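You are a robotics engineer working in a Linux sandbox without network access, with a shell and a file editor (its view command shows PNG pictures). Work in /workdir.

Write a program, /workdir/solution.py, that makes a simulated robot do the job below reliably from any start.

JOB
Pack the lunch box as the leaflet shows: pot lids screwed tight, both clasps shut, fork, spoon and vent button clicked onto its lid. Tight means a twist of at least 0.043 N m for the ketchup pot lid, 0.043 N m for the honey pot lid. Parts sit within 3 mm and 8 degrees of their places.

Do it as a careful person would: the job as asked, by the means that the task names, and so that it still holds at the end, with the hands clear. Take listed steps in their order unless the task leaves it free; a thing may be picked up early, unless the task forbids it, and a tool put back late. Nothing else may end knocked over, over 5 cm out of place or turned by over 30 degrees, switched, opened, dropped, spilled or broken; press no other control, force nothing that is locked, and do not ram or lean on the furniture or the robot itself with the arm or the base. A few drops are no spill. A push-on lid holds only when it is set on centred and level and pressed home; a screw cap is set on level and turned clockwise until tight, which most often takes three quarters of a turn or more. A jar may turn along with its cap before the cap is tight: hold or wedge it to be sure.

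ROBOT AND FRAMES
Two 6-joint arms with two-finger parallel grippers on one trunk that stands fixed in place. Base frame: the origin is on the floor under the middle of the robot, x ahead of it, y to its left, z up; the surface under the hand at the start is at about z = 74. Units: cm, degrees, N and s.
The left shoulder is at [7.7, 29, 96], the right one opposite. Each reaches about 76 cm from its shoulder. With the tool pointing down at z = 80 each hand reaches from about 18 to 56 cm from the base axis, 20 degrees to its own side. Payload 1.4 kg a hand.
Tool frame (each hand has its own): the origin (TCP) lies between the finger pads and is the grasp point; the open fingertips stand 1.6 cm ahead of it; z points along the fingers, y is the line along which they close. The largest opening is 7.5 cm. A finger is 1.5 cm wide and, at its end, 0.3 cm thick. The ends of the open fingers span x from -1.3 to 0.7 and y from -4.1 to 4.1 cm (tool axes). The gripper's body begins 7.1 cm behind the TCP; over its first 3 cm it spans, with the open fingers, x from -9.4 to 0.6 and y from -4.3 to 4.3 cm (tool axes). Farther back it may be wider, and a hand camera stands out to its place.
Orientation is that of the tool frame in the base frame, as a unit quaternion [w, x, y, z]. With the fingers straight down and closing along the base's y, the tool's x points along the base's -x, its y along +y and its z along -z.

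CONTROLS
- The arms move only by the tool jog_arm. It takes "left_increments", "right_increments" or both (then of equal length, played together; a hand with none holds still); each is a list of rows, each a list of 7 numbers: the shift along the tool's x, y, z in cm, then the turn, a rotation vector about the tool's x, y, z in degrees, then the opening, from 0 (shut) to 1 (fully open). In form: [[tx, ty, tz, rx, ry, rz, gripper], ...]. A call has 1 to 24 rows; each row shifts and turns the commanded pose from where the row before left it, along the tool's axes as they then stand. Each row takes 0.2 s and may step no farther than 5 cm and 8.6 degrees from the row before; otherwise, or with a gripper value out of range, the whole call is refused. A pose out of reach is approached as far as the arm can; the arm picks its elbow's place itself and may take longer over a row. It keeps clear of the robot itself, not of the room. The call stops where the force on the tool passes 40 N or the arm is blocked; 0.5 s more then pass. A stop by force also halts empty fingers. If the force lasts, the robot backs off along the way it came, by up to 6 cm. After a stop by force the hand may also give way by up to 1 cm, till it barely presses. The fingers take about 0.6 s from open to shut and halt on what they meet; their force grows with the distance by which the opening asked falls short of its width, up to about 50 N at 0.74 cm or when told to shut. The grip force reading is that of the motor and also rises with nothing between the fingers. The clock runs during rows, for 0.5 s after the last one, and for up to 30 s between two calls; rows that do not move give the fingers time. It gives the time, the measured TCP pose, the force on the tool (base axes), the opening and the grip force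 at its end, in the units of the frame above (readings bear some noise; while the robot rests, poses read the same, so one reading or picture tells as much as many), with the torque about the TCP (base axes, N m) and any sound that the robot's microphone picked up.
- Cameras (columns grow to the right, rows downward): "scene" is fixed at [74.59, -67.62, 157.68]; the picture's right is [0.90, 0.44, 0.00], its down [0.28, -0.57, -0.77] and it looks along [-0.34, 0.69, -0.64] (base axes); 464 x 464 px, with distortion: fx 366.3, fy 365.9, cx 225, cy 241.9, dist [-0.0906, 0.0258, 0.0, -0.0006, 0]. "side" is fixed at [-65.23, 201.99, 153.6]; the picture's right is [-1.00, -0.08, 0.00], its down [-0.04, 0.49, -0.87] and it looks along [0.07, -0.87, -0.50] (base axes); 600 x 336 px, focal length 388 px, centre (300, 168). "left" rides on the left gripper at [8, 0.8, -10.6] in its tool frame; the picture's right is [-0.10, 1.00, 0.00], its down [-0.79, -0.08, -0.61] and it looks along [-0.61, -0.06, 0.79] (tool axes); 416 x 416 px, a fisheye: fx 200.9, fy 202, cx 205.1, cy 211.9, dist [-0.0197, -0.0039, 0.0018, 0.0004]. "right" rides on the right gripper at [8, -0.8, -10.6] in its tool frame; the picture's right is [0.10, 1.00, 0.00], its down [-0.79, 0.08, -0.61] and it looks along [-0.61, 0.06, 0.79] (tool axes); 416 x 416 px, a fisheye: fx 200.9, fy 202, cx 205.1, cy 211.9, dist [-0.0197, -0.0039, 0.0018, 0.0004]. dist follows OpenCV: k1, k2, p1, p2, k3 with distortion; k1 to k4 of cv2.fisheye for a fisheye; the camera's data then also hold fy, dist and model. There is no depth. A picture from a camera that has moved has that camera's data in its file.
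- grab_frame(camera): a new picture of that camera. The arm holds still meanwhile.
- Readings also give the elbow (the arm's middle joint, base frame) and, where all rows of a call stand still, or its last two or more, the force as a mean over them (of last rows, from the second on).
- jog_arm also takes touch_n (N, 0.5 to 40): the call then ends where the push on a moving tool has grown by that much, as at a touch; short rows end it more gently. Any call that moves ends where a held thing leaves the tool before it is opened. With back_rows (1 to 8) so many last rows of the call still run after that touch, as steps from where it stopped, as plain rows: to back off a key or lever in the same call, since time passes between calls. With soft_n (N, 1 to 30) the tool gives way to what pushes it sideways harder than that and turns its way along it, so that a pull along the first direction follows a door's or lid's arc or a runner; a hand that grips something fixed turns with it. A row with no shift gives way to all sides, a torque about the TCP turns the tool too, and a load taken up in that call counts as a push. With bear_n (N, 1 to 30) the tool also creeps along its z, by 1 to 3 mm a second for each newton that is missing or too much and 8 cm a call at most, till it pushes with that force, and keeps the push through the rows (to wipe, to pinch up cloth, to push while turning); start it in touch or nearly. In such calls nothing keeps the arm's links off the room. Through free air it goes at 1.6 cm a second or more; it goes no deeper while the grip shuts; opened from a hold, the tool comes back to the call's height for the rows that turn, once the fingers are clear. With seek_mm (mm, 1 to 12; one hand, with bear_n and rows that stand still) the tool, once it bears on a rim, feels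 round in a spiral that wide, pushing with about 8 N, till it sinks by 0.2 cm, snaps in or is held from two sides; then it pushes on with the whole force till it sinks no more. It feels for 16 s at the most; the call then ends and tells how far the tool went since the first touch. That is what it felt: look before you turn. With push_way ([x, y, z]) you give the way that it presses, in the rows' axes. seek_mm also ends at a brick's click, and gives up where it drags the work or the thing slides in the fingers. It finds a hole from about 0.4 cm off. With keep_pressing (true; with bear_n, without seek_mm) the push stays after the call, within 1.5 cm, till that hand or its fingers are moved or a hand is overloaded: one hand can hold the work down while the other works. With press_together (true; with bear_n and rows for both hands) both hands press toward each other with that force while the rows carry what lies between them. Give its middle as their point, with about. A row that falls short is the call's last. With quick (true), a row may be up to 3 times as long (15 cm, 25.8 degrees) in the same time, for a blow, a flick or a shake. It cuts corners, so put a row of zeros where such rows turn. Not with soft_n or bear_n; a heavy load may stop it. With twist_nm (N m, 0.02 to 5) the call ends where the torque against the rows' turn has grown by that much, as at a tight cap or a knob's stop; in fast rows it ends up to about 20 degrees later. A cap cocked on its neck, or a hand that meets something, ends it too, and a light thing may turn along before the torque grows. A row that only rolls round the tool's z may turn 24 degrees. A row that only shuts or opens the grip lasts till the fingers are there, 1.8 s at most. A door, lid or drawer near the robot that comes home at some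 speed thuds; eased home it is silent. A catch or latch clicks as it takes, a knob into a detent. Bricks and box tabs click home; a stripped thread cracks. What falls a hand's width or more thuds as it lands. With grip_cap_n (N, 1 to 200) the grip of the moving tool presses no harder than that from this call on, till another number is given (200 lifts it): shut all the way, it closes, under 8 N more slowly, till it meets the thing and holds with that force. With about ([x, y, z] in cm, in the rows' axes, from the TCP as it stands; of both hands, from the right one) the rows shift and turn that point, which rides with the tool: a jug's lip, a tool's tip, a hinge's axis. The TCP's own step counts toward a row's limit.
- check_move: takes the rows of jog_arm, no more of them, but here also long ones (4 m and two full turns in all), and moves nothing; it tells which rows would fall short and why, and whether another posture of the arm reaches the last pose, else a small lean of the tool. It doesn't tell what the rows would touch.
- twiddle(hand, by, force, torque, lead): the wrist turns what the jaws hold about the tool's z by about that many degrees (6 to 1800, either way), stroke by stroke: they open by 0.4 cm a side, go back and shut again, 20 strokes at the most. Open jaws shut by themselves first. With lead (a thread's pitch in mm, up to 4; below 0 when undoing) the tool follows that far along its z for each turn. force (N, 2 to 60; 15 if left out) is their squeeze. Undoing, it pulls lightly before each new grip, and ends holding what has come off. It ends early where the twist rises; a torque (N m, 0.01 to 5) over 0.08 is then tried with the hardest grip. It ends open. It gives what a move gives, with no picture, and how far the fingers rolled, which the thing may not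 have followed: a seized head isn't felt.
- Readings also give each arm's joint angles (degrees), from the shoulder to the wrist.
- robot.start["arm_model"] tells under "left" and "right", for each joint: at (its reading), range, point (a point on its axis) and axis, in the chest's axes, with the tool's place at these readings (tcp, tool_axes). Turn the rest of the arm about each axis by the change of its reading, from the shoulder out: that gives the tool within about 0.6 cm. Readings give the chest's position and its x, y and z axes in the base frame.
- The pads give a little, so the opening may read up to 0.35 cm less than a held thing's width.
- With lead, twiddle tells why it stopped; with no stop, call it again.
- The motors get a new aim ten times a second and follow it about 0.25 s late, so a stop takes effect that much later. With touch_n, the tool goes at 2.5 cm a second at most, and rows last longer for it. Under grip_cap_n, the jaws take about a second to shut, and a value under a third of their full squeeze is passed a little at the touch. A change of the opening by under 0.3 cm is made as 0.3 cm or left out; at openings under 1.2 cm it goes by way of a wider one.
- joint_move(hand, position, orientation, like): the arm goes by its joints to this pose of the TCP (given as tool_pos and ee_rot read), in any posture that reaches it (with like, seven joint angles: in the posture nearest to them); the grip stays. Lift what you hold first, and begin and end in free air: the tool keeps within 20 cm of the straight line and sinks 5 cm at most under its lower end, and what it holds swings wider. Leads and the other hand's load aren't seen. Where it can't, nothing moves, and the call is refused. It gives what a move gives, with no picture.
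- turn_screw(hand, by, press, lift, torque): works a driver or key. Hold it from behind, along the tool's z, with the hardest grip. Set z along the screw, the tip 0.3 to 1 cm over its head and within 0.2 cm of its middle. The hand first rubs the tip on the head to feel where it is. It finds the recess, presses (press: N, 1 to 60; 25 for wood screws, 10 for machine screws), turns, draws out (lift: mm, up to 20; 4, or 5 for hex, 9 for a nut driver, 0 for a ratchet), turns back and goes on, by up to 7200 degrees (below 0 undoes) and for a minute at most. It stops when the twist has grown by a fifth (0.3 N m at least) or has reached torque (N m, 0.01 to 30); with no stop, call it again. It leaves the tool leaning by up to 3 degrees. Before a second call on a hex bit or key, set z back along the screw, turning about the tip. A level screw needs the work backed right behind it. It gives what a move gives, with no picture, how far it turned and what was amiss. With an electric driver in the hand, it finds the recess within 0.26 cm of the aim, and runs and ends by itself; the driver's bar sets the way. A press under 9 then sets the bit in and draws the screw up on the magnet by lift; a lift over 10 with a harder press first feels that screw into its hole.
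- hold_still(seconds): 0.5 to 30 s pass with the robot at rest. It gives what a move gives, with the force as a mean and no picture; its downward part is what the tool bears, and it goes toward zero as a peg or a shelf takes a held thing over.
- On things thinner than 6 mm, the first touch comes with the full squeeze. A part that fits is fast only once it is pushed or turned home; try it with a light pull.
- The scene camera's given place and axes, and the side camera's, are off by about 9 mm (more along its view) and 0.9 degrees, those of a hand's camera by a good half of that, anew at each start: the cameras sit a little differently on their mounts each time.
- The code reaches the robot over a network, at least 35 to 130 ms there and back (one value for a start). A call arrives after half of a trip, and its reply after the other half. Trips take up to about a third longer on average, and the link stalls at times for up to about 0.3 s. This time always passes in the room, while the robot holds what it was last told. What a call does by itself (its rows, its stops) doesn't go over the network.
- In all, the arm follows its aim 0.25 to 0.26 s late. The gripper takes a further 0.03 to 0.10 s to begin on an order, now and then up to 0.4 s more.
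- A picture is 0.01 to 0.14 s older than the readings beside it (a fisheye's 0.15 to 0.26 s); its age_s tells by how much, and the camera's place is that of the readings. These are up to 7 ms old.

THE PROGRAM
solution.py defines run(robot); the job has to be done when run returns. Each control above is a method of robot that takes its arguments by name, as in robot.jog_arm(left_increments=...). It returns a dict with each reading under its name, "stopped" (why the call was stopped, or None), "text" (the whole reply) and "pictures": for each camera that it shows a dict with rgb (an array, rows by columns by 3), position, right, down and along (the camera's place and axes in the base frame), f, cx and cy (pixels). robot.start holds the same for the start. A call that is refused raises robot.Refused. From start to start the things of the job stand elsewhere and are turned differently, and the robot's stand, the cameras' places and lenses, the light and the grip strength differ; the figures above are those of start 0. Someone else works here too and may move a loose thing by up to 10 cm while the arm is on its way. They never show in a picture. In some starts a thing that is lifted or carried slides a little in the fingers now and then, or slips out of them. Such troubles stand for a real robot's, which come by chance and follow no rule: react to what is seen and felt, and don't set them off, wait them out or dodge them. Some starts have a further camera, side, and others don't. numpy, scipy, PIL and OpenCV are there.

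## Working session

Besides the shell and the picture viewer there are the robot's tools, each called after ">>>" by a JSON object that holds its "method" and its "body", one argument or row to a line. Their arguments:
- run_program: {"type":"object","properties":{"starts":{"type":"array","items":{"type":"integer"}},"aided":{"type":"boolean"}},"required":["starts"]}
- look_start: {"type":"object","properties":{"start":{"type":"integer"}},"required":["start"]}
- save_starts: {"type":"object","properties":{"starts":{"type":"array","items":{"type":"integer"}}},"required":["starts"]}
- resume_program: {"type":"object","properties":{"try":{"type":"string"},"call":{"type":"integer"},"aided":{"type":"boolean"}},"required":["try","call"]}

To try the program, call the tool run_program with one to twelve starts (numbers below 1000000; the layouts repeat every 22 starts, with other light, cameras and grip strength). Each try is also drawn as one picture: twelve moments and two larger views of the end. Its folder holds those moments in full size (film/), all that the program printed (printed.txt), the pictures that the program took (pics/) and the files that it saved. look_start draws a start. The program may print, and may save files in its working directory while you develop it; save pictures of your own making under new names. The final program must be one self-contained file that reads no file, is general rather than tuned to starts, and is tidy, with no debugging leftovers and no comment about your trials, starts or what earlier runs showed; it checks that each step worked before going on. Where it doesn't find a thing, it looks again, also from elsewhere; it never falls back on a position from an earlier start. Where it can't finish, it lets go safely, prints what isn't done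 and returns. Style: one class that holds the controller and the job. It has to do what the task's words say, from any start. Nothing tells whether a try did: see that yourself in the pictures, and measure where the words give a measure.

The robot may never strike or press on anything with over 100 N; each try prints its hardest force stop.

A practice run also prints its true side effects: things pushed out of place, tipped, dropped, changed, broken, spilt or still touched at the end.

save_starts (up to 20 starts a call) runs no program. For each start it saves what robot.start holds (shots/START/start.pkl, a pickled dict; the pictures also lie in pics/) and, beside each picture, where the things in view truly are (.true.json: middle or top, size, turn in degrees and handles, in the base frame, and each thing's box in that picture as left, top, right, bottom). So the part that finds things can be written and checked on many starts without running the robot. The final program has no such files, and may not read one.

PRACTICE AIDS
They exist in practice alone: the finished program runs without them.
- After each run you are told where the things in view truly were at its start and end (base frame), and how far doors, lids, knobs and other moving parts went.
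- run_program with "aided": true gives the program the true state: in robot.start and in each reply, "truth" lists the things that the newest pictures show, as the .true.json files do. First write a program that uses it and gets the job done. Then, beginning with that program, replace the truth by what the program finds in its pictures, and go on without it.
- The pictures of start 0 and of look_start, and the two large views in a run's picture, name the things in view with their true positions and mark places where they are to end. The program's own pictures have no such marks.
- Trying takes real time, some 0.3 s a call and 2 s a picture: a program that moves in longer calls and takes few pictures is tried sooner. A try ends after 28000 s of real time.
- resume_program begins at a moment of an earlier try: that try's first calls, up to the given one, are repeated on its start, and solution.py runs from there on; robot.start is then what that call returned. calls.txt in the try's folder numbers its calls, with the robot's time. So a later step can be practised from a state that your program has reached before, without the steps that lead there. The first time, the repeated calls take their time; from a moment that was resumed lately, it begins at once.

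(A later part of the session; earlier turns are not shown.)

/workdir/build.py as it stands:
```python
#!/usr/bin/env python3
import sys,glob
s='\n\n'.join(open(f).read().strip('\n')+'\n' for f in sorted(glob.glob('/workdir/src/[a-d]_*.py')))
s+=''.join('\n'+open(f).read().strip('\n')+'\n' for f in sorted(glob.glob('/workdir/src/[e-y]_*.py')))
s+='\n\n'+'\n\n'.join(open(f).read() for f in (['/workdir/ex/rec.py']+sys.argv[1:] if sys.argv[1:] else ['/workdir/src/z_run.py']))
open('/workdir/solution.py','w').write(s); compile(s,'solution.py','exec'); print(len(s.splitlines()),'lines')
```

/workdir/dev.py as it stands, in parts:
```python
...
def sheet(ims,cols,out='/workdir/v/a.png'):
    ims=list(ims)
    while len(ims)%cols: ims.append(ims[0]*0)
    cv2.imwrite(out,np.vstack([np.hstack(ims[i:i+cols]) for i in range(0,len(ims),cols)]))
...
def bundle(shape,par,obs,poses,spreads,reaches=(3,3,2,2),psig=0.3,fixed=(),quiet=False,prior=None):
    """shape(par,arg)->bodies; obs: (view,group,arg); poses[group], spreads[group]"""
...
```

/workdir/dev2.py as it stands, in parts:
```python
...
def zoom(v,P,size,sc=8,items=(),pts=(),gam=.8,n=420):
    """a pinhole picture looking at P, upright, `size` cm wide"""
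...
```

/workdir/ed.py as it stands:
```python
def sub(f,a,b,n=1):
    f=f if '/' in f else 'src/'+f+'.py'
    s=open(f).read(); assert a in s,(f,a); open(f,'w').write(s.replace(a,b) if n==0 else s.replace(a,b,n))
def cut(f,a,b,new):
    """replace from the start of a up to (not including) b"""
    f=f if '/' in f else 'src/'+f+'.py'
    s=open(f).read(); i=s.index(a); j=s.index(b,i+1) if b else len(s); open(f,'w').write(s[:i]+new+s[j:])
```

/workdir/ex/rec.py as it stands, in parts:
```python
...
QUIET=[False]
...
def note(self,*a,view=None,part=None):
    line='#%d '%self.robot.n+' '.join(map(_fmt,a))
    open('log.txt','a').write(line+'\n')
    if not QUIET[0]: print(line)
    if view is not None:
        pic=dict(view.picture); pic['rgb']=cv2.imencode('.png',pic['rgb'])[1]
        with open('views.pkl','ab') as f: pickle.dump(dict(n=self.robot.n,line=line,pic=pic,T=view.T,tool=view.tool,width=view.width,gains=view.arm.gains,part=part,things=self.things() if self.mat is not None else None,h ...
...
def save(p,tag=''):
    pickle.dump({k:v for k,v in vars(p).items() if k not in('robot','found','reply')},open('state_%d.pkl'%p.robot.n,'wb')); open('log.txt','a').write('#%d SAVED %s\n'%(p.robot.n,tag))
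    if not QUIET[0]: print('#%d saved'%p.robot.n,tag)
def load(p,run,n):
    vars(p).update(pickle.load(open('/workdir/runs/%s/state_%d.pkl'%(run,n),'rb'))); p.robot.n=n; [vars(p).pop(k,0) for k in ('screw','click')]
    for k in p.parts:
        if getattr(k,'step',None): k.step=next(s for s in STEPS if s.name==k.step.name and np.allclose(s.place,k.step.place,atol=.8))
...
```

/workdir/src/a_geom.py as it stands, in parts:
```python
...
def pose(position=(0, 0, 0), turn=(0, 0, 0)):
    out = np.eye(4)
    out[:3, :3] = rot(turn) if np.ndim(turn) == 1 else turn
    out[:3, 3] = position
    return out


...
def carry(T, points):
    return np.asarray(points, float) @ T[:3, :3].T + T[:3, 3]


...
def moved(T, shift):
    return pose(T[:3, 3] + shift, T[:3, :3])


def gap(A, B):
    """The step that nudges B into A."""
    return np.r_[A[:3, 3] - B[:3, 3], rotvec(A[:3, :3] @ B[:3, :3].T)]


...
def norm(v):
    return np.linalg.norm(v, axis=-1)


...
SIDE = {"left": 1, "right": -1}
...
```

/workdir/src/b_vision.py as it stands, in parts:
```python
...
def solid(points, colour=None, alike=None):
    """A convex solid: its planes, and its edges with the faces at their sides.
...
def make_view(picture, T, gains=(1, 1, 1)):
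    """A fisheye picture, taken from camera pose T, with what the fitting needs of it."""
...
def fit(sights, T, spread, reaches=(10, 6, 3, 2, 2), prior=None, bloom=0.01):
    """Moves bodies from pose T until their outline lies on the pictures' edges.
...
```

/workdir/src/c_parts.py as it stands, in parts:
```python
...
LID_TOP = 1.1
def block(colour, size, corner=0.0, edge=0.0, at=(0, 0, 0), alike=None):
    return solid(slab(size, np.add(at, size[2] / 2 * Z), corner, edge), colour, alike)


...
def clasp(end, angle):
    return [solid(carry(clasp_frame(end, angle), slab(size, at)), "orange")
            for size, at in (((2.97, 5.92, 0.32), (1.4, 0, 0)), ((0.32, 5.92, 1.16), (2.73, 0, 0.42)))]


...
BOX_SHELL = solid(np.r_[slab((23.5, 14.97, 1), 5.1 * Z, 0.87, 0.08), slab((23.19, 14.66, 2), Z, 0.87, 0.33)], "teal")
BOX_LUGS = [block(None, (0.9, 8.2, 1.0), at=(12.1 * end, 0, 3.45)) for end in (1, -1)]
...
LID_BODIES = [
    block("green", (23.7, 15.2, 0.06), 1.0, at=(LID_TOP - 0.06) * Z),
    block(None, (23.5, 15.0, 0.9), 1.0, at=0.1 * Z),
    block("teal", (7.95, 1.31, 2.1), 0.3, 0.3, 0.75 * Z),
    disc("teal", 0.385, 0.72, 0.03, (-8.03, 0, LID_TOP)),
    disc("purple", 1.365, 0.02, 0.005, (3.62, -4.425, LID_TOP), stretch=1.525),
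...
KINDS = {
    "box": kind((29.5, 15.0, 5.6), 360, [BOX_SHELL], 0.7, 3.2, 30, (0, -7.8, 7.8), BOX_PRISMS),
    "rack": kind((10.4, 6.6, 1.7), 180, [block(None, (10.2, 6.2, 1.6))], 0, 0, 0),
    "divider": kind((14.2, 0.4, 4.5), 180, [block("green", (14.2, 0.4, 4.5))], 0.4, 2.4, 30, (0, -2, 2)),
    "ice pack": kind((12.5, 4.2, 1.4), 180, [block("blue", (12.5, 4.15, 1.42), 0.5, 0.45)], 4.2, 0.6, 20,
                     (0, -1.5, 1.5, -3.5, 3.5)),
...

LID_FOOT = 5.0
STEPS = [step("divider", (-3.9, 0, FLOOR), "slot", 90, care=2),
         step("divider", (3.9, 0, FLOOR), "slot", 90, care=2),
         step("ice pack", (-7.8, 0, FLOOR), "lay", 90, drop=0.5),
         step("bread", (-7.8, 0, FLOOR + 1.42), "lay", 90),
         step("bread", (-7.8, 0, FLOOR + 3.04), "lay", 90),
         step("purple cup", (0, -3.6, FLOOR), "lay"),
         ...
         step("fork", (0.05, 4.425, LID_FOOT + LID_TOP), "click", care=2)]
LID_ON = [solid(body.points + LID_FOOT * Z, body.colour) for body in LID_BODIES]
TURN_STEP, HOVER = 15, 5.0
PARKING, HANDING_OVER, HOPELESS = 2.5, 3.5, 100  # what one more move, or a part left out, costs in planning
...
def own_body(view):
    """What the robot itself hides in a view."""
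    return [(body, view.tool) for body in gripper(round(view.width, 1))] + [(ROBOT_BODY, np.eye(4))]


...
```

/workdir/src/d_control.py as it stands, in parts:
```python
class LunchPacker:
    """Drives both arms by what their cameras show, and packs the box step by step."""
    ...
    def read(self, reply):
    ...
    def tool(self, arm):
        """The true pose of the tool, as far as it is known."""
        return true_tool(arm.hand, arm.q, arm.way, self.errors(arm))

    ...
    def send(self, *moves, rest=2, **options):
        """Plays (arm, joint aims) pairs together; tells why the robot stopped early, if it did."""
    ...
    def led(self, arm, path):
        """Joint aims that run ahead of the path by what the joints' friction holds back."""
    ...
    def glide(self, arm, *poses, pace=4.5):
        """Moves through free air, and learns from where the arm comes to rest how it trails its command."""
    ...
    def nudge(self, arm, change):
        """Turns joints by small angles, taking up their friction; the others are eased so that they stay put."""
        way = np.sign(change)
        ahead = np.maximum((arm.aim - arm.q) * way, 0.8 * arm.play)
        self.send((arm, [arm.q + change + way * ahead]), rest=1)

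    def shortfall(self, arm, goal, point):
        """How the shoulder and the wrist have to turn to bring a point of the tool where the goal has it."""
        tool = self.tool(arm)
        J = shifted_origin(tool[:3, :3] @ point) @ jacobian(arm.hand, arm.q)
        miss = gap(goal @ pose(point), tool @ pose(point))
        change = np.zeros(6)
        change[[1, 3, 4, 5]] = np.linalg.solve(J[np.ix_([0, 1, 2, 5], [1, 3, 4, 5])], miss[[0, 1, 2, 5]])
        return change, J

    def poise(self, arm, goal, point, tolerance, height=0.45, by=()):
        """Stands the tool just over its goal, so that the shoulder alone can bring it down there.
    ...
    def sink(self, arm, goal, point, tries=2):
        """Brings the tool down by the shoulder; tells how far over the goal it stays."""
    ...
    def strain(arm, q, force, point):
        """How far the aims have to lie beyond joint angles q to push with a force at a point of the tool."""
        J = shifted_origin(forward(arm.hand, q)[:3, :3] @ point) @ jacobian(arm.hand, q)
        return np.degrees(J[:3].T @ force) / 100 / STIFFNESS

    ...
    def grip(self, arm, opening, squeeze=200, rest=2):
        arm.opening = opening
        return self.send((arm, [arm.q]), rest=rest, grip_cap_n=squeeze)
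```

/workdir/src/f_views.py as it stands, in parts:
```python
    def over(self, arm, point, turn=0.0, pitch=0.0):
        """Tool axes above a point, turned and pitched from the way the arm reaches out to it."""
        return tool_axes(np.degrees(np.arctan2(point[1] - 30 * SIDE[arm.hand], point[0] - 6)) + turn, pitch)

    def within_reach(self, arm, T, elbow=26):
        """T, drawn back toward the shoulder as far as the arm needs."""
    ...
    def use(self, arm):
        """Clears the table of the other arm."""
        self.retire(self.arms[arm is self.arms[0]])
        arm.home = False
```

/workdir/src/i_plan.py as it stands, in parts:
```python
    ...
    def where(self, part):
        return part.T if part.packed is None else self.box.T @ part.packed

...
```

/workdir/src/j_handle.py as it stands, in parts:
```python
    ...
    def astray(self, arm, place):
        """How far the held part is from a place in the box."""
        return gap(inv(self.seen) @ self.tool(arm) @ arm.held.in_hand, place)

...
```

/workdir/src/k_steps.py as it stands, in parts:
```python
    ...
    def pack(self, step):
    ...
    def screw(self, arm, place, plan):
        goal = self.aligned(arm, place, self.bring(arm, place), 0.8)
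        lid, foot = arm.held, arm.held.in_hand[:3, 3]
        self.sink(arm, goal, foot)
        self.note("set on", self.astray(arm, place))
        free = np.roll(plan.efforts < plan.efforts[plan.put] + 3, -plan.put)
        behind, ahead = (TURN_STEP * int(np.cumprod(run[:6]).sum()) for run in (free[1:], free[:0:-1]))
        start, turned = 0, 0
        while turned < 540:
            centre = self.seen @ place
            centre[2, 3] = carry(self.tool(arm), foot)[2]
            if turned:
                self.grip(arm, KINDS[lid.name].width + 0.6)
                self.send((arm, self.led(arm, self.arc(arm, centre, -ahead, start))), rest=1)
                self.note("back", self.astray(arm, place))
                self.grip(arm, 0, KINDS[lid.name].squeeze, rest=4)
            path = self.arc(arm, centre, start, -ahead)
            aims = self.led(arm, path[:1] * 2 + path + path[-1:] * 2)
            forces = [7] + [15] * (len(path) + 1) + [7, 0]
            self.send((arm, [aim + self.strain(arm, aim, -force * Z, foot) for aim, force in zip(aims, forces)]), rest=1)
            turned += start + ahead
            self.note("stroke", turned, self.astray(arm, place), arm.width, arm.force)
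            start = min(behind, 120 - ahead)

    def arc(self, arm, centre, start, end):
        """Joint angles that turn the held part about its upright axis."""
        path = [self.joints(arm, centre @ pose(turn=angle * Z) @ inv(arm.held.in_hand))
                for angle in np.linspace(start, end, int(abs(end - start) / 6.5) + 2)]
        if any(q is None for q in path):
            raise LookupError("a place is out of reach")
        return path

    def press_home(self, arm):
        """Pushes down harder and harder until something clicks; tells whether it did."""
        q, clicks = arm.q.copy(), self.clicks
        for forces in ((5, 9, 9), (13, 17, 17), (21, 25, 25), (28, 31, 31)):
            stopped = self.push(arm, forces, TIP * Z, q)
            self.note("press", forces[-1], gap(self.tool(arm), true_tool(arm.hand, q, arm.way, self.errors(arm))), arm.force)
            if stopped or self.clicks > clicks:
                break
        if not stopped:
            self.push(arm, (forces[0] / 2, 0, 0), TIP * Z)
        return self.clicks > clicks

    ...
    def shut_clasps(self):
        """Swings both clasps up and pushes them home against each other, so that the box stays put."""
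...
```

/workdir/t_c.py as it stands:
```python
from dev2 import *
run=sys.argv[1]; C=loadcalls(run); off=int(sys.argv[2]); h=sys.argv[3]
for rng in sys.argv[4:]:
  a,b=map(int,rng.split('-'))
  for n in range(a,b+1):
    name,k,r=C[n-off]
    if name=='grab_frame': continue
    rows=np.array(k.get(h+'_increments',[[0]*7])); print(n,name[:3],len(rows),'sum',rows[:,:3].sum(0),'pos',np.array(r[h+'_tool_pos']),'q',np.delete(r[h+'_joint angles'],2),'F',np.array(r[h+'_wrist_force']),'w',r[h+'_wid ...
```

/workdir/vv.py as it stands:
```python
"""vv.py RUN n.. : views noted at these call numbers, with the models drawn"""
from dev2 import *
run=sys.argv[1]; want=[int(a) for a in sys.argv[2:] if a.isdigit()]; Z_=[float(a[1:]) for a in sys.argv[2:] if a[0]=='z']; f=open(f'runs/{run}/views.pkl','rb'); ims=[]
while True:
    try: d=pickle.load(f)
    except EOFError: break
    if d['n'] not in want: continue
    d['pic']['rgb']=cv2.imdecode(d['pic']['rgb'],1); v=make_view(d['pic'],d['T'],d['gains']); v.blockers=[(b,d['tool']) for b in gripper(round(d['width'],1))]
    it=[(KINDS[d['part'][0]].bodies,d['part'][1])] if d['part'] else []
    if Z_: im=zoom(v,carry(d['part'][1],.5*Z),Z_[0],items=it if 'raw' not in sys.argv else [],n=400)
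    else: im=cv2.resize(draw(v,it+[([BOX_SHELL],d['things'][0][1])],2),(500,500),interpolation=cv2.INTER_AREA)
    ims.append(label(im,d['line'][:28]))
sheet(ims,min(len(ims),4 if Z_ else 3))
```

```bash
cd /workdir && cat runs/032_start3/log.txt | cut -c1-170 | grep -v -e ' down ' -e ' picked ' -e SAVED -e locate
```

```text
#248 PLAN cheese right 2.13 14.00 1.50
#259 measure cheese [0.02 .02 -.00 -.19 .10 -.00] 0.94 0.29
#265 put [-.03 .02 .31 -.26 .27 -.23] 63.22 0
#268 inspect cheese [-.05 .17 .00 .03 .01 -.95] 0.96 0.56
#268 END cheese [-.05 .17 .00 .03 .01 -.95] [-.01 -3.23 .80 -5.00 .00]
#268 PLAN tomato right 0.67 7.00 1.50
#279 measure tomato [-.05 -.05 .03 -.58 .14 .08] 0.49 0.42
#281 put [0.01 -.04 .08 .06 .07 -.20] 72.80 0
#284 inspect tomato [-.23 -.20 -.01 .00 -.01 .14] 0.72 0.42
#284 END tomato [-.23 -.20 -.01 .00 -.01 .14] [-.36 3.38 .80 -5.00 .00]
#284 PLAN honey pot right 0.38 0.00 1.50
#293 measure honey pot [0.02 .01 .02 .89 -.02 .10] 0.85 0.51
#296 measure honey pot [0.00 -.02 -.00 .33 -.00 .01] 0.72 0.48
#300 aligned [-.03 .37 1.15 1.22 .07 -.11]
#303 sunk [-.02 -.05 -.01 -.12 .08 -.07]
#303 put [-.02 -.05 -.01 -.12 .08 -.07] 90.89 0.56
#306 inspect honey pot [-.06 -.06 .01 .11 -.07 -.27] 0.79 0.50
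#306 END honey pot [-.06 -.06 .01 .11 -.07 -.27] [7.73 -3.56 .40 -172.0 .00]
#306 PLAN ketchup pot right 0.53 7.00 1.50
#314 measure ketchup pot [0.01 .05 .05 -.82 .23 .09] 0.75 0.54
#317 measure ketchup pot [-.02 -.02 -.02 -.66 .04 -.04] 0.57 0.40
#318 aligned [-.02 .23 .99 .62 .20 .10]
#321 sunk [-.10 .01 -.01 -.63 .20 .18]
#321 put [-.10 .01 -.01 -.63 .20 .18] 75.50 0.56
#324 inspect ketchup pot [0.02 .06 .00 .17 -.13 .43] 0.78 0.55
#324 END ketchup pot [0.02 .06 .00 .17 -.13 .43] [7.70 3.58 .40 165.0 .00]
#324 PLAN honey pot lid right 2.08 21.00 1.50
#334 measure honey pot lid [0.02 .02 -.11 .08 -.30 -.24] 0.91 0.35
#339 measure honey pot lid [0.02 -.01 .00 -.35 .01 -.27] 0.91 0.51
#341 aligned [-.04 .26 1.27 1.10 -.19 -.10]
#343 set on [-.02 -.21 .09 -.62 -.27 -.06]
#344 stroke 90 [-.05 -.02 .02 .09 .11 -89.8] 4.20 [-3.90 -3.20 .60]
#346 back [-.11 .11 .07 .32 -.18 29.8]
#349 stroke 210 [0.10 .04 -.02 .61 -.15 -90.2] 4.16 [-.32 -1.35 .29]
#351 back [-.12 .07 -.02 .28 -.10 29.9]
#354 stroke 330 [0.08 .03 -.11 .27 -.39 -90.2] 4.18 [-2.33 -1.08 .01]
#356 back [-.08 .05 -.22 .30 -.28 30.0]
#359 stroke 450 [0.09 -.00 .00 .35 -.62 -89.9] 4.20 [-2.83 -2.71 .05]
#361 back [-.07 .03 -.22 -.13 -.16 29.9]
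#364 stroke 570 [-.02 -.02 -.14 .55 -.29 -90.3] 4.16 [-.36 -.76 .31]
#364 put [-.02 -.02 -.14 .55 -.29 -90.3] 104.42 0.81
#367 inspect honey pot lid [-.16 .02 -.00 .04 .06 -.38] 0.91 0.34
#367 END honey pot lid [-.16 .02 -.00 .04 .06 -.38] [7.73 -3.56 2.90 117.0 .00]
#367 PLAN ketchup pot lid left 0.79 14.00 1.50
#379 measure ketchup pot lid [0.02 -.01 -.02 .02 -.54 -.04] 1.00 0.15
#385 PLAN ketchup pot lid right 0.73 7.00 1.50
#394 measure ketchup pot lid [0.01 .02 -.09 -.38 .01 .18] 0.99 0.26
#398 measure ketchup pot lid [-.03 .01 -.03 -.12 -.05 .01] 0.93 0.31
#403 aligned [0.01 -.23 .09 1.30 -.04 -.09]
#404 set on [0.01 -.20 .07 1.35 -.04 -.09]
#405 stroke 90 [-.01 -.14 -.01 .04 -.08 -90.2] 4.22 [1.80 1.00 -1.20]
#407 back [0.16 -.31 -.25 -1.27 -.15 29.3]
#410 stroke 210 [-.24 -.21 -.39 -.79 -.13 -90.2] 4.22 [3.45 1.59 -2.01]
#412 back [0.11 -.50 -.63 -1.08 -.08 29.7]
#415 stroke 330 [-.37 -.37 -.65 -.54 -.09 -89.7] 4.22 [6.54 3.24 -1.95]
#417 back [0.23 -.59 -.75 -1.23 -.62 29.6]
#420 stroke 450 [-.66 -.51 -.95 -.78 -.56 -89.3] 4.18 [0.10 1.51 -1.66]
#422 back [0.54 -.77 -1.01 -1.76 -1.06 29.2]
#425 stroke 570 [-1.14 -.84 -1.36 -1.71 -.40 -88.5] 4.16 [0.66 2.82 -1.44]
#425 put [-1.14 -.84 -1.36 -1.71 -.40 -88.5] 78.41 0.71
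#428 inspect ketchup pot lid [-.11 -.20 .00 -.02 .02 -.53] 0.95 0.35
#428 END ketchup pot lid [-.11 -.20 .00 -.02 .02 -.53] [7.79 3.54 2.90 142.0 .00]
#428 PLAN box lid left 1.71 14.00 1.50
#437 measure box lid [0.02 -.02 .00 .30 .05 -.13] 0.85 0.32
#440 aligned [-.03 .01 .72 -.78 -.37 .09]
#442 sunk [0.02 .07 .04 -.76 -.18 -.14]
#443 press 9 [-.13 .09 -.29 .35 .23 -.13] [-5.60 6.50 7.30]
#444 press 17 [-.20 .09 -.41 .44 .40 -.20] [-.30 -.40 16.7]
#445 press 25 [-.45 .27 -.73 .92 .87 -.29] [2.40 -2.70 23.6]
#446 !! [] stopped in row 3 (left hand): the arm was blocked; the commanded pose is now the measured one
#446 press 31 [-.13 -.05 -.16 .26 .11 -.26] [1.40 -1.50 4.90]
#446 put [-.03 .04 -.12 -.80 .08 -.26] 58.01 1.50
#449 inspect box lid [0.00 -.00 .02 .00 -.04 -.01] 0.90 0.26
#449 END box lid [0.00 -.00 .02 .00 -.04 -.01] [-.00 .00 5.20 .00 .00]
#456 nobox 0.50
#456 EXC LookupError('the box is not where it was') seen_box:1524 < shut_clasps:1829 < run:1909 < run:1897
wall 455 cpu 9
```

```bash
cd /workdir && python3 t_c.py runs/032_start3 248 right 395-404 | cut -c1-150; python3 vv.py 032_start3 449 456; cat runs/032_start3/log.txt | grep SAVED | tr '\n' ' '
```

```text
395 jog 3 sum [-0.12  0.08  2.52] pos [ 46.46 -12.67  81.05] q [ 25.   47.6  75.5  50.9  87.5 -29. ] F [-5.9 -3.2  0.7] w 4.22 18.6 
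396 jog 2 sum [-0.36 -0.18 -0.56] pos [ 46.4  -12.69  80.75] q [ 25.   47.6  76.2  50.1  87.4 -29. ] F [4.1 0.5 0. ] w 4.22 18.1 
397 jog 2 sum [0.12 0.07 0.28] pos [ 46.35 -12.72  80.44] q [ 25.   47.6  77.   49.1  87.4 -28.9] F [3.2 1.3 0.7] w 4.22 18.4 
399 jog 2 sum [0.47 0.25 0.24] pos [ 46.14 -12.8   80.27] q [ 25.   47.6  77.4  49.1  87.4 -28.9] F [ 3.1  0.5 -0.5] w 4.22 18.0 
400 jog 2 sum [-0.2  -0.11  0.21] pos [ 46.19 -12.78  79.94] q [ 25.   47.6  78.2  47.9  87.4 -28.9] F [-3.3 -1.7 -0.3] w 4.22 18.6 
401 jog 2 sum [0.5  0.26 0.24] pos [ 46.16 -12.8   79.85] q [ 25.   47.6  78.5  47.6  87.4 -28.9] F [ 3.   0.8 -0.3] w 4.22 19.0 
402 jog 2 sum [0.22 0.11 0.05] pos [ 46.14 -12.81  79.82] q [ 25.   47.6  78.6  47.5  87.5 -28.9] F [ 1.4  0.1 -0.5] w 4.22 18.4 
403 jog 2 sum [0.12 0.06 0.01] pos [ 46.12 -12.81  79.82] q [ 25.   47.4  78.9  47.2  87.5 -28.9] F [6.6 1.1 0.9] w 4.22 18.7 
404 jog 2 sum [-0.41 -0.25  0.5 ] pos [ 46.16 -12.81  79.79] q [ 25.   47.4  78.9  47.1  87.5 -28.9] F [-0.4  0.1  1. ] w 4.22 18.0 
#268 SAVED cheese #284 SAVED tomato #306 SAVED honey pot #324 SAVED ketchup pot #367 SAVED honey pot lid #428 SAVED ketchup pot lid #449 SAVED box lid 
```

View /workdir/v/a.png

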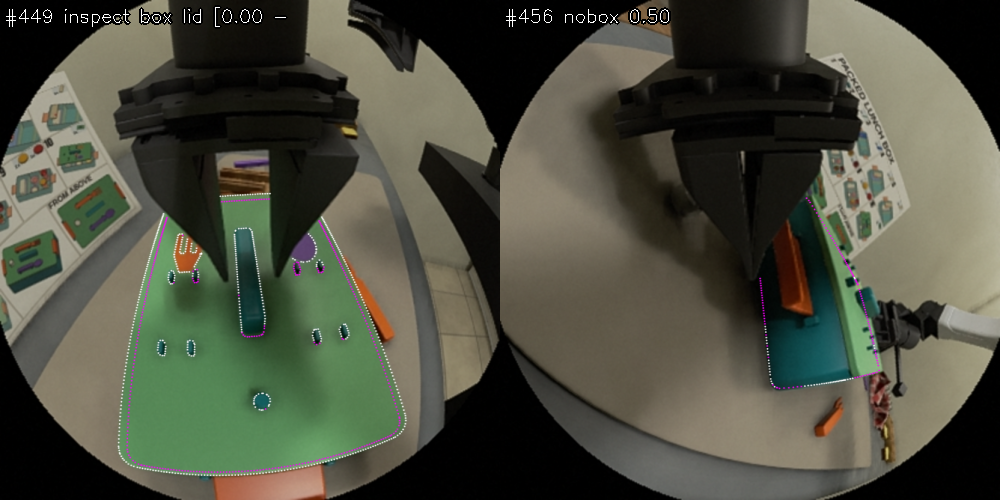

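```bash
cd /workdir && cat > t_v.py <<'E'
from dev2 import *
def views(run):
    f=open(f'runs/{run}/views.pkl','rb'); out={}
    while True:
        try: d=pickle.load(f)
        except EOFError: return out
        d['pic']['rgb']=cv2.imdecode(d['pic']['rgb'],1); v=make_view(d['pic'],d['T'],d['gains']); v.tool=d['tool']; v.width=d['width']; v.blockers=own_body(v); v.d=d; v.box=d['things'][0][1]; out[d['n']]=v
E
python3 - <<'E'
from t_v import *
v=views('032_start3')[456]; B=v.box
def shape(p,arg):
    return [BOX_SHELL]+BOX_LUGS+clasp(1,p['ang'])+clasp(-1,p['ang'])+[block("green",(p['L'],15.2+p['L']-23.7,p['top']-p['low']),1.0,at=p['low']*Z)]+[solid(b.points+(p['top']-1.1)*Z,b.colour) for b in LID_BODIES[2:]]
par=dict(ang=-6,L=23.7,top=6.3,low=5.5)
f=fit([(v,shape(par,0))],B,(1,1,1,2,2,2),(12,8,5,3,2,2)); print(gap(f.T,B),f.support,f.miss)
par,P=bundle(shape,par,[(v,0,0)],{0:f.T},{0:(1,1,1,2,2,2)},fixed=('ang',))
ims=[zoom(v,carry(P[0],pt),s,items=it,n=520) for pt,s,it in (((-12,-2,4),13,[(shape(par,0),P[0])]),((-12,-5,5),6,[]),((-12,2,5),6,[]))]
sheet(ims,3)
E
```

```text
[-0.2   0.2  -0.08  0.14  0.74  0.34] 0.51717013 0.44199783153031236
reach 3 support 0.67 miss 0.57
reach 3 support 0.70 miss 0.53
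reach 2 support 0.70 miss 0.52
reach 2 support 0.70 miss 0.51
L=23.605(52), top=6.068(49), low=5.666(14)
```

View /workdir/v/a.png

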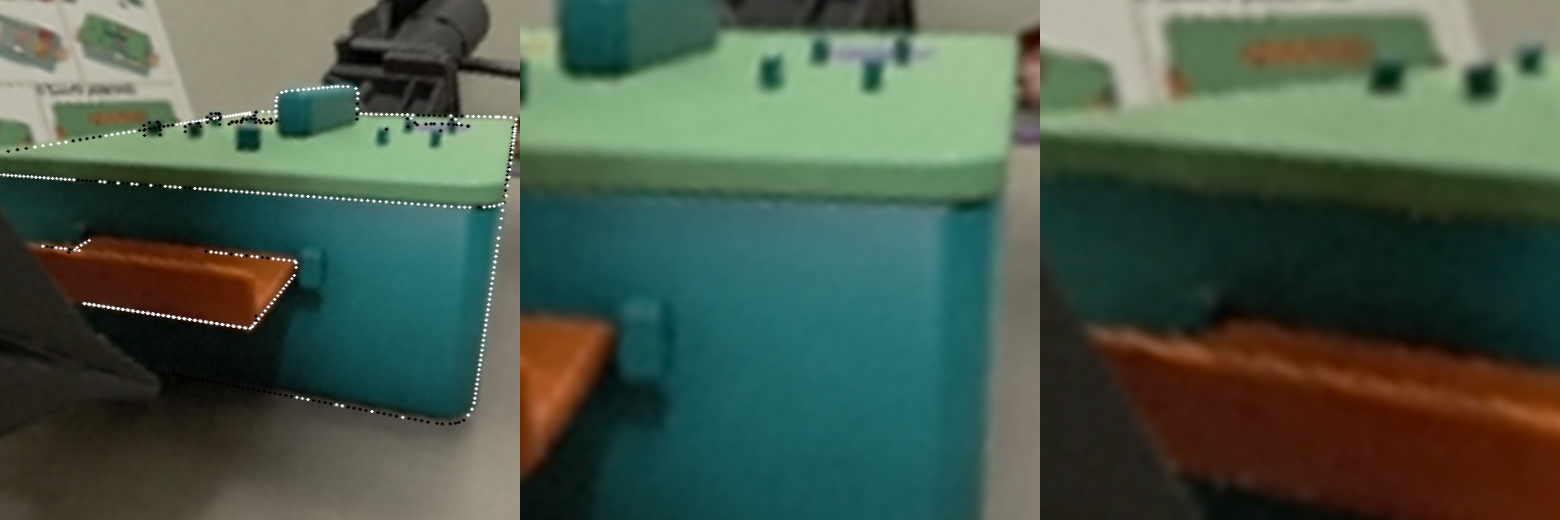

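```bash
cd /workdir
python3 - <<'E'
from ed import *
sub('c_parts','''    block(None, (23.5, 15.0, 0.9), 1.0, at=0.1 * Z),
''','')
sub('c_parts','LID_FOOT = 5.0','LID_FOOT = 5.15')
sub('c_parts','''LID_ON = [solid(body.points + LID_FOOT * Z, body.colour) for body in LID_BODIES]
''','''LID_ON = [block("green", (23.7, 15.2, 0.6), 1.0, at=(LID_FOOT + LID_TOP - 0.6) * Z)] \\
    + [solid(body.points + LID_FOOT * Z, body.colour) for body in LID_BODIES[1:]]
''')
cut('d_control','        way = np.sign(change)\n        ahead','    def shortfall','''        start, way = arm.q.copy(), np.sign(change)
        ahead = np.maximum((arm.aim - arm.q) * way, 0.8 * arm.play)
        self.send((arm, [arm.q + change + way * ahead]), rest=1)
        went = np.sign(arm.q - start) * (np.abs(arm.q - start) > 0.15)  # such joints stand just behind their aims
        arm.aim = arm.aim + 0.6 * np.abs(went) * (arm.q + went * arm.play - arm.aim)

''')
cut('k_steps','        start, turned = 0, 0','    def arc(','''        start, turned, centre = 0, 0, self.seen @ place
        while turned < 700:
            if turned:
                self.grip(arm, KINDS[lid.name].width + 0.6)
                centre = moved(self.seen @ place, -0.2 * min(turned / 300, 1) * Z)
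                self.send((arm, self.led(arm, self.arc(arm, centre, -ahead, start))), rest=1)
                self.note("back", self.astray(arm, place))
                self.grip(arm, 0, KINDS[lid.name].squeeze, rest=4)
            path = self.arc(arm, centre, start, -ahead)
            aims = self.led(arm, path[:1] * 2 + path)
            self.send((arm, [aim + self.strain(arm, aim, -min(7 + 8 * k, 15) * Z, foot) for k, aim in enumerate(aims)]))
            turned += start + ahead
            self.note("stroke", turned, self.astray(arm, place), arm.width, arm.force, np.array(self.reply[arm.hand + "_torque"]), (arm.aim - arm.q)[5])
            self.send((arm, np.linspace(arm.aim, aims[-1], 3)[1:]), rest=0)
            start = min(behind, 120 - ahead)

''')
sub('k_steps','for forces in ((5, 9, 9), (13, 17, 17), (21, 25, 25), (28, 31, 31)):','for forces in ((5, 9, 9), (13, 17, 17), (21, 25, 25), (28, 30, 30)):')
E
cat > ex/e11.py <<'E'
@guarded
def run(p):
    QUIET[0]=True; load(p,'032_start3',324); p.read(p.robot.start)
    for st in STEPS[11:14]:
        p.pack(st); save(p,st.name)
    p.shut_clasps(); save(p,'clasps')
    for st in STEPS[14:]:
        p.pack(st); save(p,st.name)
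E
./build.py ex/e11.py
```

```text
1912 lines
```

>>> {"method": "resume_program", "body": {
  "try": "032_start3",
  "call": 324,
  "aided": true
}}

```text
start 3: the program ran to its end; ended at 859 s after 162 calls; force stops 0; side effects: none; picture: runs/033_start3/film.png
truly, at the start (base frame, cm): lunch box middle [48.5, -9.0, 77.6], turned -90.0 degrees; divider middle [49.0, -29.3, 77.5], turned -90.0 degrees; divider middle [49.0, -33.7, 77.5], turned -90.0 degrees; ice pack middle [55.9, -47.4, 75.2], turned 128.0 degrees; egg bread finger middle [35.4, -47.2, 75.3], turned -95.0 degrees; egg bread finger middle [34.4, -40.9, 75.6], turned -95.0 degrees; pink snack cup middle [24.9, -16.5, 76.1], turned -144.0 degrees; purple snack cup middle [29.3, -31.8, 76.1], turned -139.0 degrees; cherry tomato middle [36.7, -27.5, 76.2], turned -90.0 degrees; round cheese middle [22.5, -2.5, 75.5], turned -86.0 degrees; ketchup pot middle [26.6, -24.2, 76.5], turned 91.0 degrees; honey pot middle [25.7, 8.2, 76.5], turned 161.0 degrees; lunch box lid middle [45.6, 29.4, 76.1], turned -76.0 degrees; ketchup pot lid middle [54.2, 11.2, 75.4], turned -70.0 degrees; honey pot lid middle [24.4, 19.1, 75.4], turned -51.0 degrees; lunch fork middle [36.3, -1.0, 75.3], turned -90.0 degrees
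truly, at the end (base frame, cm): lunch box middle [40.0, -7.0, 77.6], turned -68.0 degrees; divider middle [41.4, -10.6, 77.4], turned -68.0 degrees; divider middle [38.5, -3.3, 77.4], turned -68.0 degrees; ketchup pot middle [46.2, -12.9, 76.9], turned 24.0 degrees; honey pot middle [39.5, -15.6, 76.9], turned 41.0 degrees; lunch box lid middle [39.8, -6.8, 81.6], turned -67.0 degrees; ketchup pot lid middle [46.2, -12.9, 78.3], turned 170.0 degrees; honey pot lid middle [39.5, -15.6, 78.3], turned 169.0 degrees; lunch fork middle [30.2, -12.9, 75.3], turned -60.0 degrees; lunch spoon middle [48.0, -40.9, 75.3], turned -150.0 degrees; vent button middle [35.4, 12.7, 75.5], turned 21.0 degrees; left lunch box clasp middle [34.8, 5.9, 78.5], turned to 100.0 degrees (shut 0.0, open 100.0); right lunch box clasp middle [45.1, -19.9, 78.5], turned to 100.0 degrees (shut 0.0, open 100.0); divider stand middle [49.0, -30.9, 75.7], turned -90.0 degrees; lunch box board middle [40.5, -9.0, 74.4], turned -90.0 degrees; lunch box leaflet middle [74.3, -1.2, 87.3], turned -96.0 degrees
truly, parts that move: left lunch box clasp turns from 0 (shut) to 100 (open) degrees: 100 at the start, 100 to 100 on the way, 100 at the end; right lunch box clasp turns from 0 (shut) to 100 (open) degrees: 100 at the start, 100 to 100 on the way, 100 at the end
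EXC LookupError('the box is not where it was')
```

```bash
cd /workdir && cat runs/033_start3/log.txt | cut -c1-170 | grep -v -e ' down ' -e ' picked ' -e locate -e ' back '
```

```text
#324 PLAN honey pot lid right 2.08 21.00 1.50
#326 PLAN honey pot lid right 2.09 21.00 1.50
#335 measure honey pot lid [0.03 .02 -.09 .08 -.25 -.10] 0.97 0.21
#337 measure honey pot lid [0.01 .01 .00 .07 -.01 -.20] 0.96 0.43
#338 aligned [0.03 .16 1.15 .72 -.28 .08]
#340 set on [0.02 -.12 .05 -.69 -.34 .14]
#341 stroke 90 [-.07 -.03 -.23 .00 -.22 -89.9] 4.22 [-2.49 -2.14 16.2] [-.01 -.10 .06] 0.33
#346 stroke 210 [-.30 -.09 -.84 -1.03 .40 -90.0] 4.20 [-2.90 -2.06 12.9] [0.05 -.18 .04] 0.45
#351 stroke 330 [-.31 -.08 -.78 -.63 .25 -90.0] 4.26 [-2.78 -1.99 13.6] [0.04 -.20 .02] 0.25
#356 stroke 450 [-.22 -.13 -.66 -.41 -.33 -89.6] 4.22 [-2.22 -2.18 13.7] [-.06 -.11 .09] 0.50
#361 stroke 570 [-.36 -.11 -.76 -.85 -.49 -89.3] 4.24 [-2.91 -2.50 14.0] [0.04 -.17 .12] 0.67
#366 stroke 690 [-.29 -.18 -.67 -.61 -.44 -89.2] 4.24 [-1.79 -1.61 13.8] [-.05 -.12 .14] 0.86
#371 stroke 810 [-.41 -.19 -.70 -.66 -.35 -89.5] 4.24 [-1.91 -2.92 13.9] [0.00 -.09 .13] 0.35
#372 put [-.33 -.19 -.55 -.30 -.56 -90.0] 104.89 0.81
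#375 inspect honey pot lid [-.12 -.05 -.00 .08 .05 .21] 0.93 0.21
#375 END honey pot lid [-.12 -.05 -.00 .08 .05 .21] [7.82 -3.59 2.90 -123.0 .00]
#375 SAVED honey pot lid
#375 PLAN ketchup pot lid left 0.79 14.00 1.50
#387 measure ketchup pot lid [0.02 -.01 -.04 .12 -.21 .22] 0.99 0.20
#393 PLAN ketchup pot lid right 0.73 7.00 1.50
#404 measure ketchup pot lid [0.05 .03 -.05 -.46 -.07 .02] 0.97 0.22
#411 measure ketchup pot lid [-.03 .01 -.03 .19 -.03 -.13] 0.99 0.36
#416 aligned [-.11 .21 1.24 .92 .79 -.04]
#418 set on [-.03 -.12 .08 -.18 .54 -.21]
#419 stroke 90 [0.01 -.21 -.23 -.71 -.15 -90.0] 4.22 [2.53 1.67 12.3] [0.09 -.21 .04] 0.67
#424 stroke 210 [-.24 -.32 -.62 -1.45 .06 -90.0] 4.24 [2.57 1.32 11.4] [0.24 -.19 .04] 0.53
#429 stroke 330 [-.18 -.29 -.65 -1.21 .22 -90.1] 4.22 [2.83 1.35 11.9] [0.21 -.25 .07] 0.56
#434 stroke 450 [-.12 -.29 -.64 -.90 .29 -89.1] 4.24 [4.29 1.74 11.1] [0.21 -.18 .19] 1.54
#439 stroke 570 [-.12 -.33 -.95 -.73 -.21 -89.3] 4.20 [4.48 2.38 10.4] [0.04 -.08 .15] 1.19
#444 stroke 690 [-.19 -.35 -.65 -1.07 -.09 -89.3] 4.26 [2.07 1.40 11.1] [0.19 -.25 .17] 1.13
#449 stroke 810 [-.22 -.47 -.85 -.97 -.18 -89.3] 4.20 [4.49 2.35 9.97] [0.10 -.17 .19] 1.11
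#450 put [-.15 -.47 -.67 -1.11 -.02 -90.2] 78.36 0.71
#453 inspect ketchup pot lid [-.03 -.19 .01 -.01 .03 -.67] 0.91 0.21
#453 END ketchup pot lid [-.03 -.19 .01 -.01 .03 -.67] [7.79 3.54 2.90 -122.0 .00]
#453 SAVED ketchup pot lid
#453 PLAN box lid left 1.75 14.00 1.50
#463 measure box lid [-.01 -.01 .03 -.08 .09 -.06] 0.86 0.32
#469 aligned [-.18 -.07 .57 .19 .54 .17]
#471 sunk [-.31 -.10 .08 .02 1.04 .25]
#472 press 9 [-.12 -.01 -.22 .11 .39 -.04] [-7.10 8.40 6.40]
#473 press 17 [-.18 .02 -.35 .44 .84 -.15] [-1.10 2.40 16.4]
#474 press 25 [-.38 .14 -.69 .74 1.19 -.20] [3.10 -3.50 25.0]
#475 press 30 [-.58 .33 -1.21 1.35 1.80 -.22] [-.90 2.10 27.0]
#476 put [-.29 -.14 .04 -.18 1.26 .20] 57.48 1.50
#479 inspect box lid [0.00 -.01 .02 .18 .15 .03] 0.93 0.27
#479 END box lid [0.00 -.01 .02 .18 .15 .03] [-.26 -.11 5.20 1.00 1.00]
#479 SAVED box lid
#486 nobox 0.43
#486 EXC LookupError('the box is not where it was') seen_box:1526 < shut_clasps:1830 < run:1910 < run:1898
wall 518 cpu 7
```

```bash
cd /workdir && python3 t_c.py runs/033_start3 324 left 464-472 | cut -c1-130; python3 t_c.py runs/033_start3 324 right 405-418 | cut -c1-130; python3 vv.py 033_start3 463 479 486
```

```text
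464 jog 14 sum [ 0.36 11.65  1.84] pos [39.52 -7.29 84.3 ] q [ 48.4  53.1  57.9  54.4  86.5 -17.5] F [ 0.8 -1.1  0. ] w 1.37 41.5 
465 jog 2 sum [-0.57  0.07 -0.3 ] pos [39.45 -7.33 84.12] q [ 48.6  53.2  58.2  54.1  86.8 -17.5] F [-4.6  5.5 -2.6] w 1.37 40.9 
466 jog 2 sum [-0.13  0.16  0.  ] pos [39.77 -7.46 84.17] q [ 48.5  53.2  58.2  53.4  87.  -17.4] F [-1.5  2.4 -2. ] w 1.37 40.5 
467 jog 2 sum [ 0.39 -0.15 -0.09] pos [39.67 -7.35 84.15] q [ 48.5  53.2  58.2  53.7  86.9 -17.4] F [-3.2  3.4 -1.4] w 1.37 41.1 
468 jog 2 sum [ 0.06 -0.03  0.  ] pos [39.69 -7.3  84.16] q [ 48.4  53.2  58.2  53.8  86.9 -17.4] F [ 1.  -1.5 -1.2] w 1.37 40.5 
469 jog 2 sum [ 0.04  0.09 -0.03] pos [39.58 -7.17 84.12] q [ 48.4  53.2  58.2  54.2  86.9 -17.4] F [-4.2  4.7 -2. ] w 1.37 40.3 
470 jog 2 sum [ 0.4  -0.11  0.97] pos [39.48 -7.09 83.64] q [ 48.4  53.7  58.2  54.1  86.8 -17.4] F [-4.3  4.4 -0.9] w 1.37 40.6 
471 jog 2 sum [ 0.07 -0.03  0.13] pos [39.49 -7.09 83.63] q [ 48.4  53.8  58.2  54.1  86.9 -17.4] F [-3.2  4.5 -0.5] w 1.37 40.7 
472 jog 3 sum [ 3.02 -0.87  2.81] pos [39.37 -7.11 83.41] q [ 48.4  54.1  58.1  54.2  86.7 -17.3] F [-7.1  8.4  6.4] w 1.37 40.5 
405 jog 3 sum [ 0.23 -0.21  2.55] pos [ 46.08 -13.2   81.18] q [ 24.7  47.4  75.6  52.   88.  -28.3] F [1.3 1.  1.4] w 4.22 18.7 
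406 jog 2 sum [-0.59  0.11 -0.48] pos [ 46.2  -12.97  81.18] q [ 24.9  47.4  75.6  51.7  87.9 -28.5] F [-4.9 -2.3  0.8] w 4.22 19.
407 jog 2 sum [-0.05 -0.19 -0.02] pos [ 46.26 -13.07  81.18] q [ 24.8  47.4  75.6  51.6  87.9 -28.5] F [-3.7 -1.3 -0.8] w 4.22 19.
408 jog 2 sum [-0.03 -0.14  0.02] pos [ 46.44 -13.1   81.2 ] q [ 24.6  47.4  75.6  51.3  88.  -28.5] F [-1.2  0.   0. ] w 4.22 19.
409 jog 2 sum [ 0.09  0.09 -0.04] pos [ 46.46 -13.11  81.17] q [ 24.6  47.5  75.6  51.3  87.8 -28.9] F [-5.2 -1.5 -0.1] w 4.22 18.
410 jog 2 sum [-0.02  0.08  0.04] pos [ 46.47 -13.06  81.23] q [ 24.5  47.5  75.4  51.4  87.4 -28.9] F [-4.9 -1.7 -0.9] w 4.22 18.
412 jog 2 sum [0.36 0.16 0.05] pos [ 46.47 -13.09  81.24] q [ 24.4  47.4  75.4  51.4  87.4 -28.9] F [2.7 1.1 1.1] w 4.22 18.6 
413 jog 2 sum [ 0.05  0.07 -0.02] pos [ 46.41 -13.1   81.23] q [ 24.4  47.4  75.4  51.5  87.2 -28.9] F [0.3 0.4 0.3] w 4.22 19.0 
414 jog 2 sum [-0.15 -0.08  0.04] pos [ 46.33 -13.15  81.22] q [ 24.4  47.5  75.4  51.9  87.2 -28.9] F [-5.2 -2.1  0. ] w 4.22 19.
415 jog 2 sum [-0.22 -0.07  0.05] pos [ 46.47 -13.05  81.23] q [ 24.4  47.5  75.4  51.5  87.2 -28.8] F [-2.1 -2.2 -0.1] w 4.22 18.
416 jog 2 sum [ 0.16  0.19 -0.04] pos [ 46.38 -12.97  81.22] q [ 24.4  47.5  75.4  51.6  86.6 -28.8] F [-1.7 -0.2  0.9] w 4.22 18.
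417 jog 2 sum [0.69 0.07 1.54] pos [ 46.15 -13.12  80.14] q [ 24.4  48.9  75.4  51.2  87.  -28.6] F [-1.6 -0.5  1. ] w 4.22 18.8 
418 jog 2 sum [0.06 0.09 0.16] pos [ 46.11 -13.15  80.05] q [ 24.4  48.9  75.6  51.   86.9 -28.6] F [1.2 0.5 3.1] w 4.22 18.8 
```

View /workdir/v/a.png

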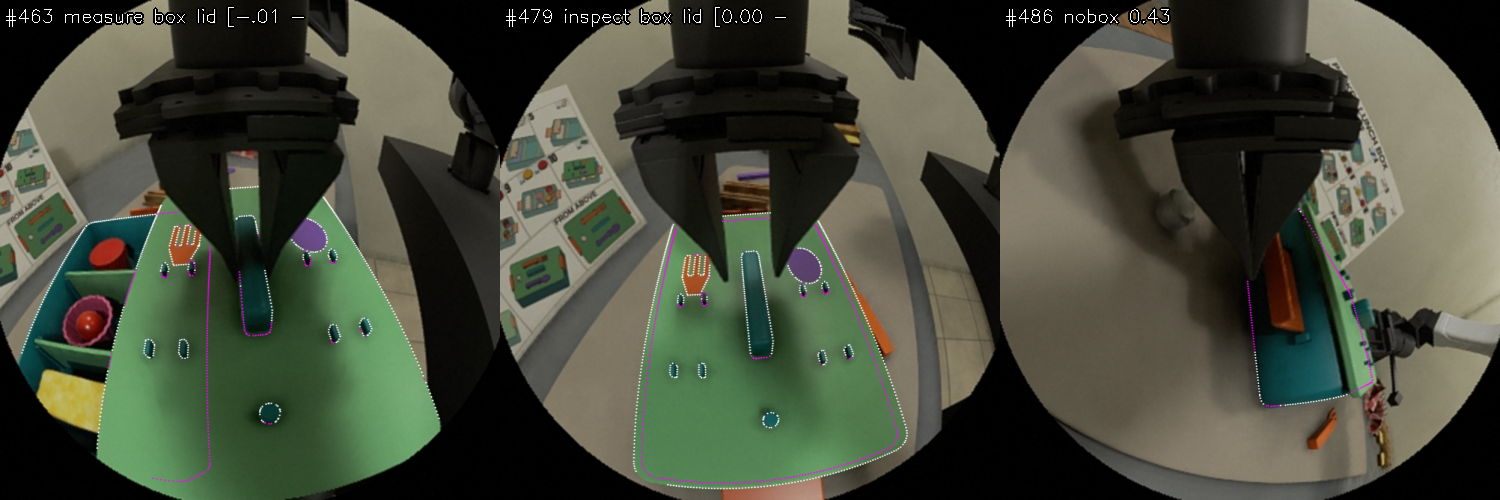

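```bash
cd /workdir
cat > ex/e12.py <<'E'
def nudge(self, arm, change):
    start, way = arm.q.copy(), np.sign(change); V=self.V
    lead=arm.aim-arm.q
    if V==0:
        self.send((arm, [np.where(change == 0, arm.aim, arm.q + change + way * np.maximum(lead*way,.8*arm.play))]), rest=1); return
    first={1:.5,2:.7,3:.7}[V]
    ahead=np.maximum(lead*way,first*arm.play)
    step=way*np.maximum(np.abs(change)*(.85 if V<3 else 1),.1)
    self.send((arm, [arm.q+np.where(change==0,np.clip(lead,-.4*arm.play,.4*arm.play),step+way*ahead)]), rest=1 if V<3 else 0)
    went = np.sign(arm.q - start) * (np.abs(arm.q - start) > 0.15)
    arm.aim = arm.aim + 0.4 * np.abs(went) * (arm.q + went * arm.play - arm.aim)
def trim(self, arm, goal, point, tolerance):
    for _ in range(10):
        change, J = self.shortfall(arm, goal, point)
        change[:3] = 0
        change[np.abs(change) * (norm(J[:3].T) + 0.12 * np.abs(J[5])) < tolerance] = 0
        if not change.any() and _: break
        self.nudge(arm, change)
LunchPacker.nudge=nudge; LunchPacker.trim=trim
@guarded
def run(p):
    QUIET[0]=True; load(p,'023_start3',248); p.read(p.robot.start); rng=np.random.default_rng(1); R={v:[] for v in range(4)}
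    for k in range(64):
        arm=p.arms[k<32]; p.use(arm); p.V=k%4
        pt=np.array([rng.uniform(34,48),rng.uniform(-2,15)*SIDE[arm.hand],85.]); goal=p.within_reach(arm,pose(pt,p.over(arm,pt,rng.uniform(-50,50),rng.uniform(0,18))),58)
        p.glide(arm,moved(goal,3*Z)); n=p.robot.n; pt=2*Z
        p.poise(arm,goal,pt,.04,.55); c,J=p.shortfall(arm,goal,pt); c[1]=0; e0=(J@c)[[0,1,5]]; n1=p.robot.n
        p.sink(arm,goal,pt); e=gap(p.tool(arm)@pose(pt),goal@pose(pt)); p.grip(arm,3+k%2); e2=gap(p.tool(arm)@pose(pt),goal@pose(pt))
        R[p.V].append([n1-n,norm(e0[:2]),norm(e[:2]),e[2],e[5],norm(e2[:2]),e2[2]]); 
    for v in R: r=np.array(R[v]); p.note(v,'rms',np.sqrt((r**2).mean(0)),'max',np.abs(r).max(0))
E
./build.py ex/e12.py
```

```text
1934 lines
```

>>> {"method": "resume_program", "body": {
  "try": "023_start3",
  "call": 248
}}

```text
start 3: the program ran to its end; ended at 1109 s after 574 calls; force stops 0; side effects: none; picture: runs/034_start3/film.png
truly, at the start (base frame, cm): lunch box middle [48.5, -9.0, 77.6], turned -90.0 degrees; divider middle [49.0, -29.3, 77.5], turned -90.0 degrees; divider middle [49.0, -33.7, 77.5], turned -90.0 degrees; ice pack middle [55.9, -47.4, 75.2], turned 128.0 degrees; egg bread finger middle [35.4, -47.2, 75.3], turned -95.0 degrees; egg bread finger middle [34.4, -40.9, 75.6], turned -95.0 degrees; pink snack cup middle [24.9, -16.5, 76.1], turned -144.0 degrees; purple snack cup middle [29.3, -31.8, 76.1], turned -139.0 degrees; cherry tomato middle [36.7, -27.5, 76.2], turned -90.0 degrees; round cheese middle [22.5, -2.5, 75.5], turned -86.0 degrees; ketchup pot middle [26.6, -24.2, 76.5], turned 91.0 degrees; honey pot middle [25.7, 8.2, 76.5], turned 161.0 degrees; lunch box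 lid middle [45.6, 29.4, 76.1], turned -76.0 degrees; ketchup pot lid middle [54.2, 11.2, 75.4], turned -70.0 degrees; honey pot lid middle [24.4, 19.1, 75.4], turned -51.0 degrees; lunch fork middle [36.3, -1.0, 75.3], turned -90.0 degrees
truly, at the end (base frame, cm): lunch box middle [40.1, -7.0, 77.6], turned -68.0 degrees; divider middle [41.6, -10.5, 77.4], turned -68.0 degrees; divider middle [38.6, -3.3, 77.4], turned -68.0 degrees; egg bread finger middle [37.0, 0.3, 79.0], turned -69.0 degrees; egg bread finger middle [36.8, 0.0, 77.4], turned -65.0 degrees; pink snack cup middle [43.3, -5.5, 76.5], turned -59.0 degrees; purple snack cup middle [37.1, -8.3, 76.5], turned -43.0 degrees; cherry tomato middle [36.7, -27.5, 76.2], turned -90.0 degrees; round cheese middle [22.4, -2.5, 75.4], turned -86.0 degrees; ketchup pot middle [26.6, -24.2, 76.5], turned 91.0 degrees; honey pot middle [25.7, 8.2, 76.5], turned 161.0 degrees; lunch box lid middle [45.6, 29.4, 76.1], turned -76.0 degrees; ketchup pot lid middle [54.2, 11.2, 75.4], turned -70.0 degrees; honey pot lid middle [24.4, 19.1, 75.4], turned -51.0 degrees; lunch fork middle [30.2, -12.9, 75.3], turned -60.0 degrees; lunch spoon middle [48.0, -40.9, 75.3], turned -150.0 degrees
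```

```bash
cd /workdir && cat runs/034_start3/log.txt | cut -c1-170
```

```text
#822 0 rms [5.68 .04 .10 .12 .11 .11 .09] max [11.0 .13 .22 .34 .20 .23 .19]
#822 1 rms [5.06 .04 .11 .15 .11 .10 .17] max [11.0 .10 .24 .36 .21 .16 .33]
#822 2 rms [6.27 .03 .11 .13 .14 .10 .17] max [11.0 .07 .28 .23 .22 .22 .34]
#822 3 rms [6.32 .05 .12 .19 .11 .14 .18] max [11.0 .14 .23 .38 .21 .34 .35]
wall 428 cpu 5
```

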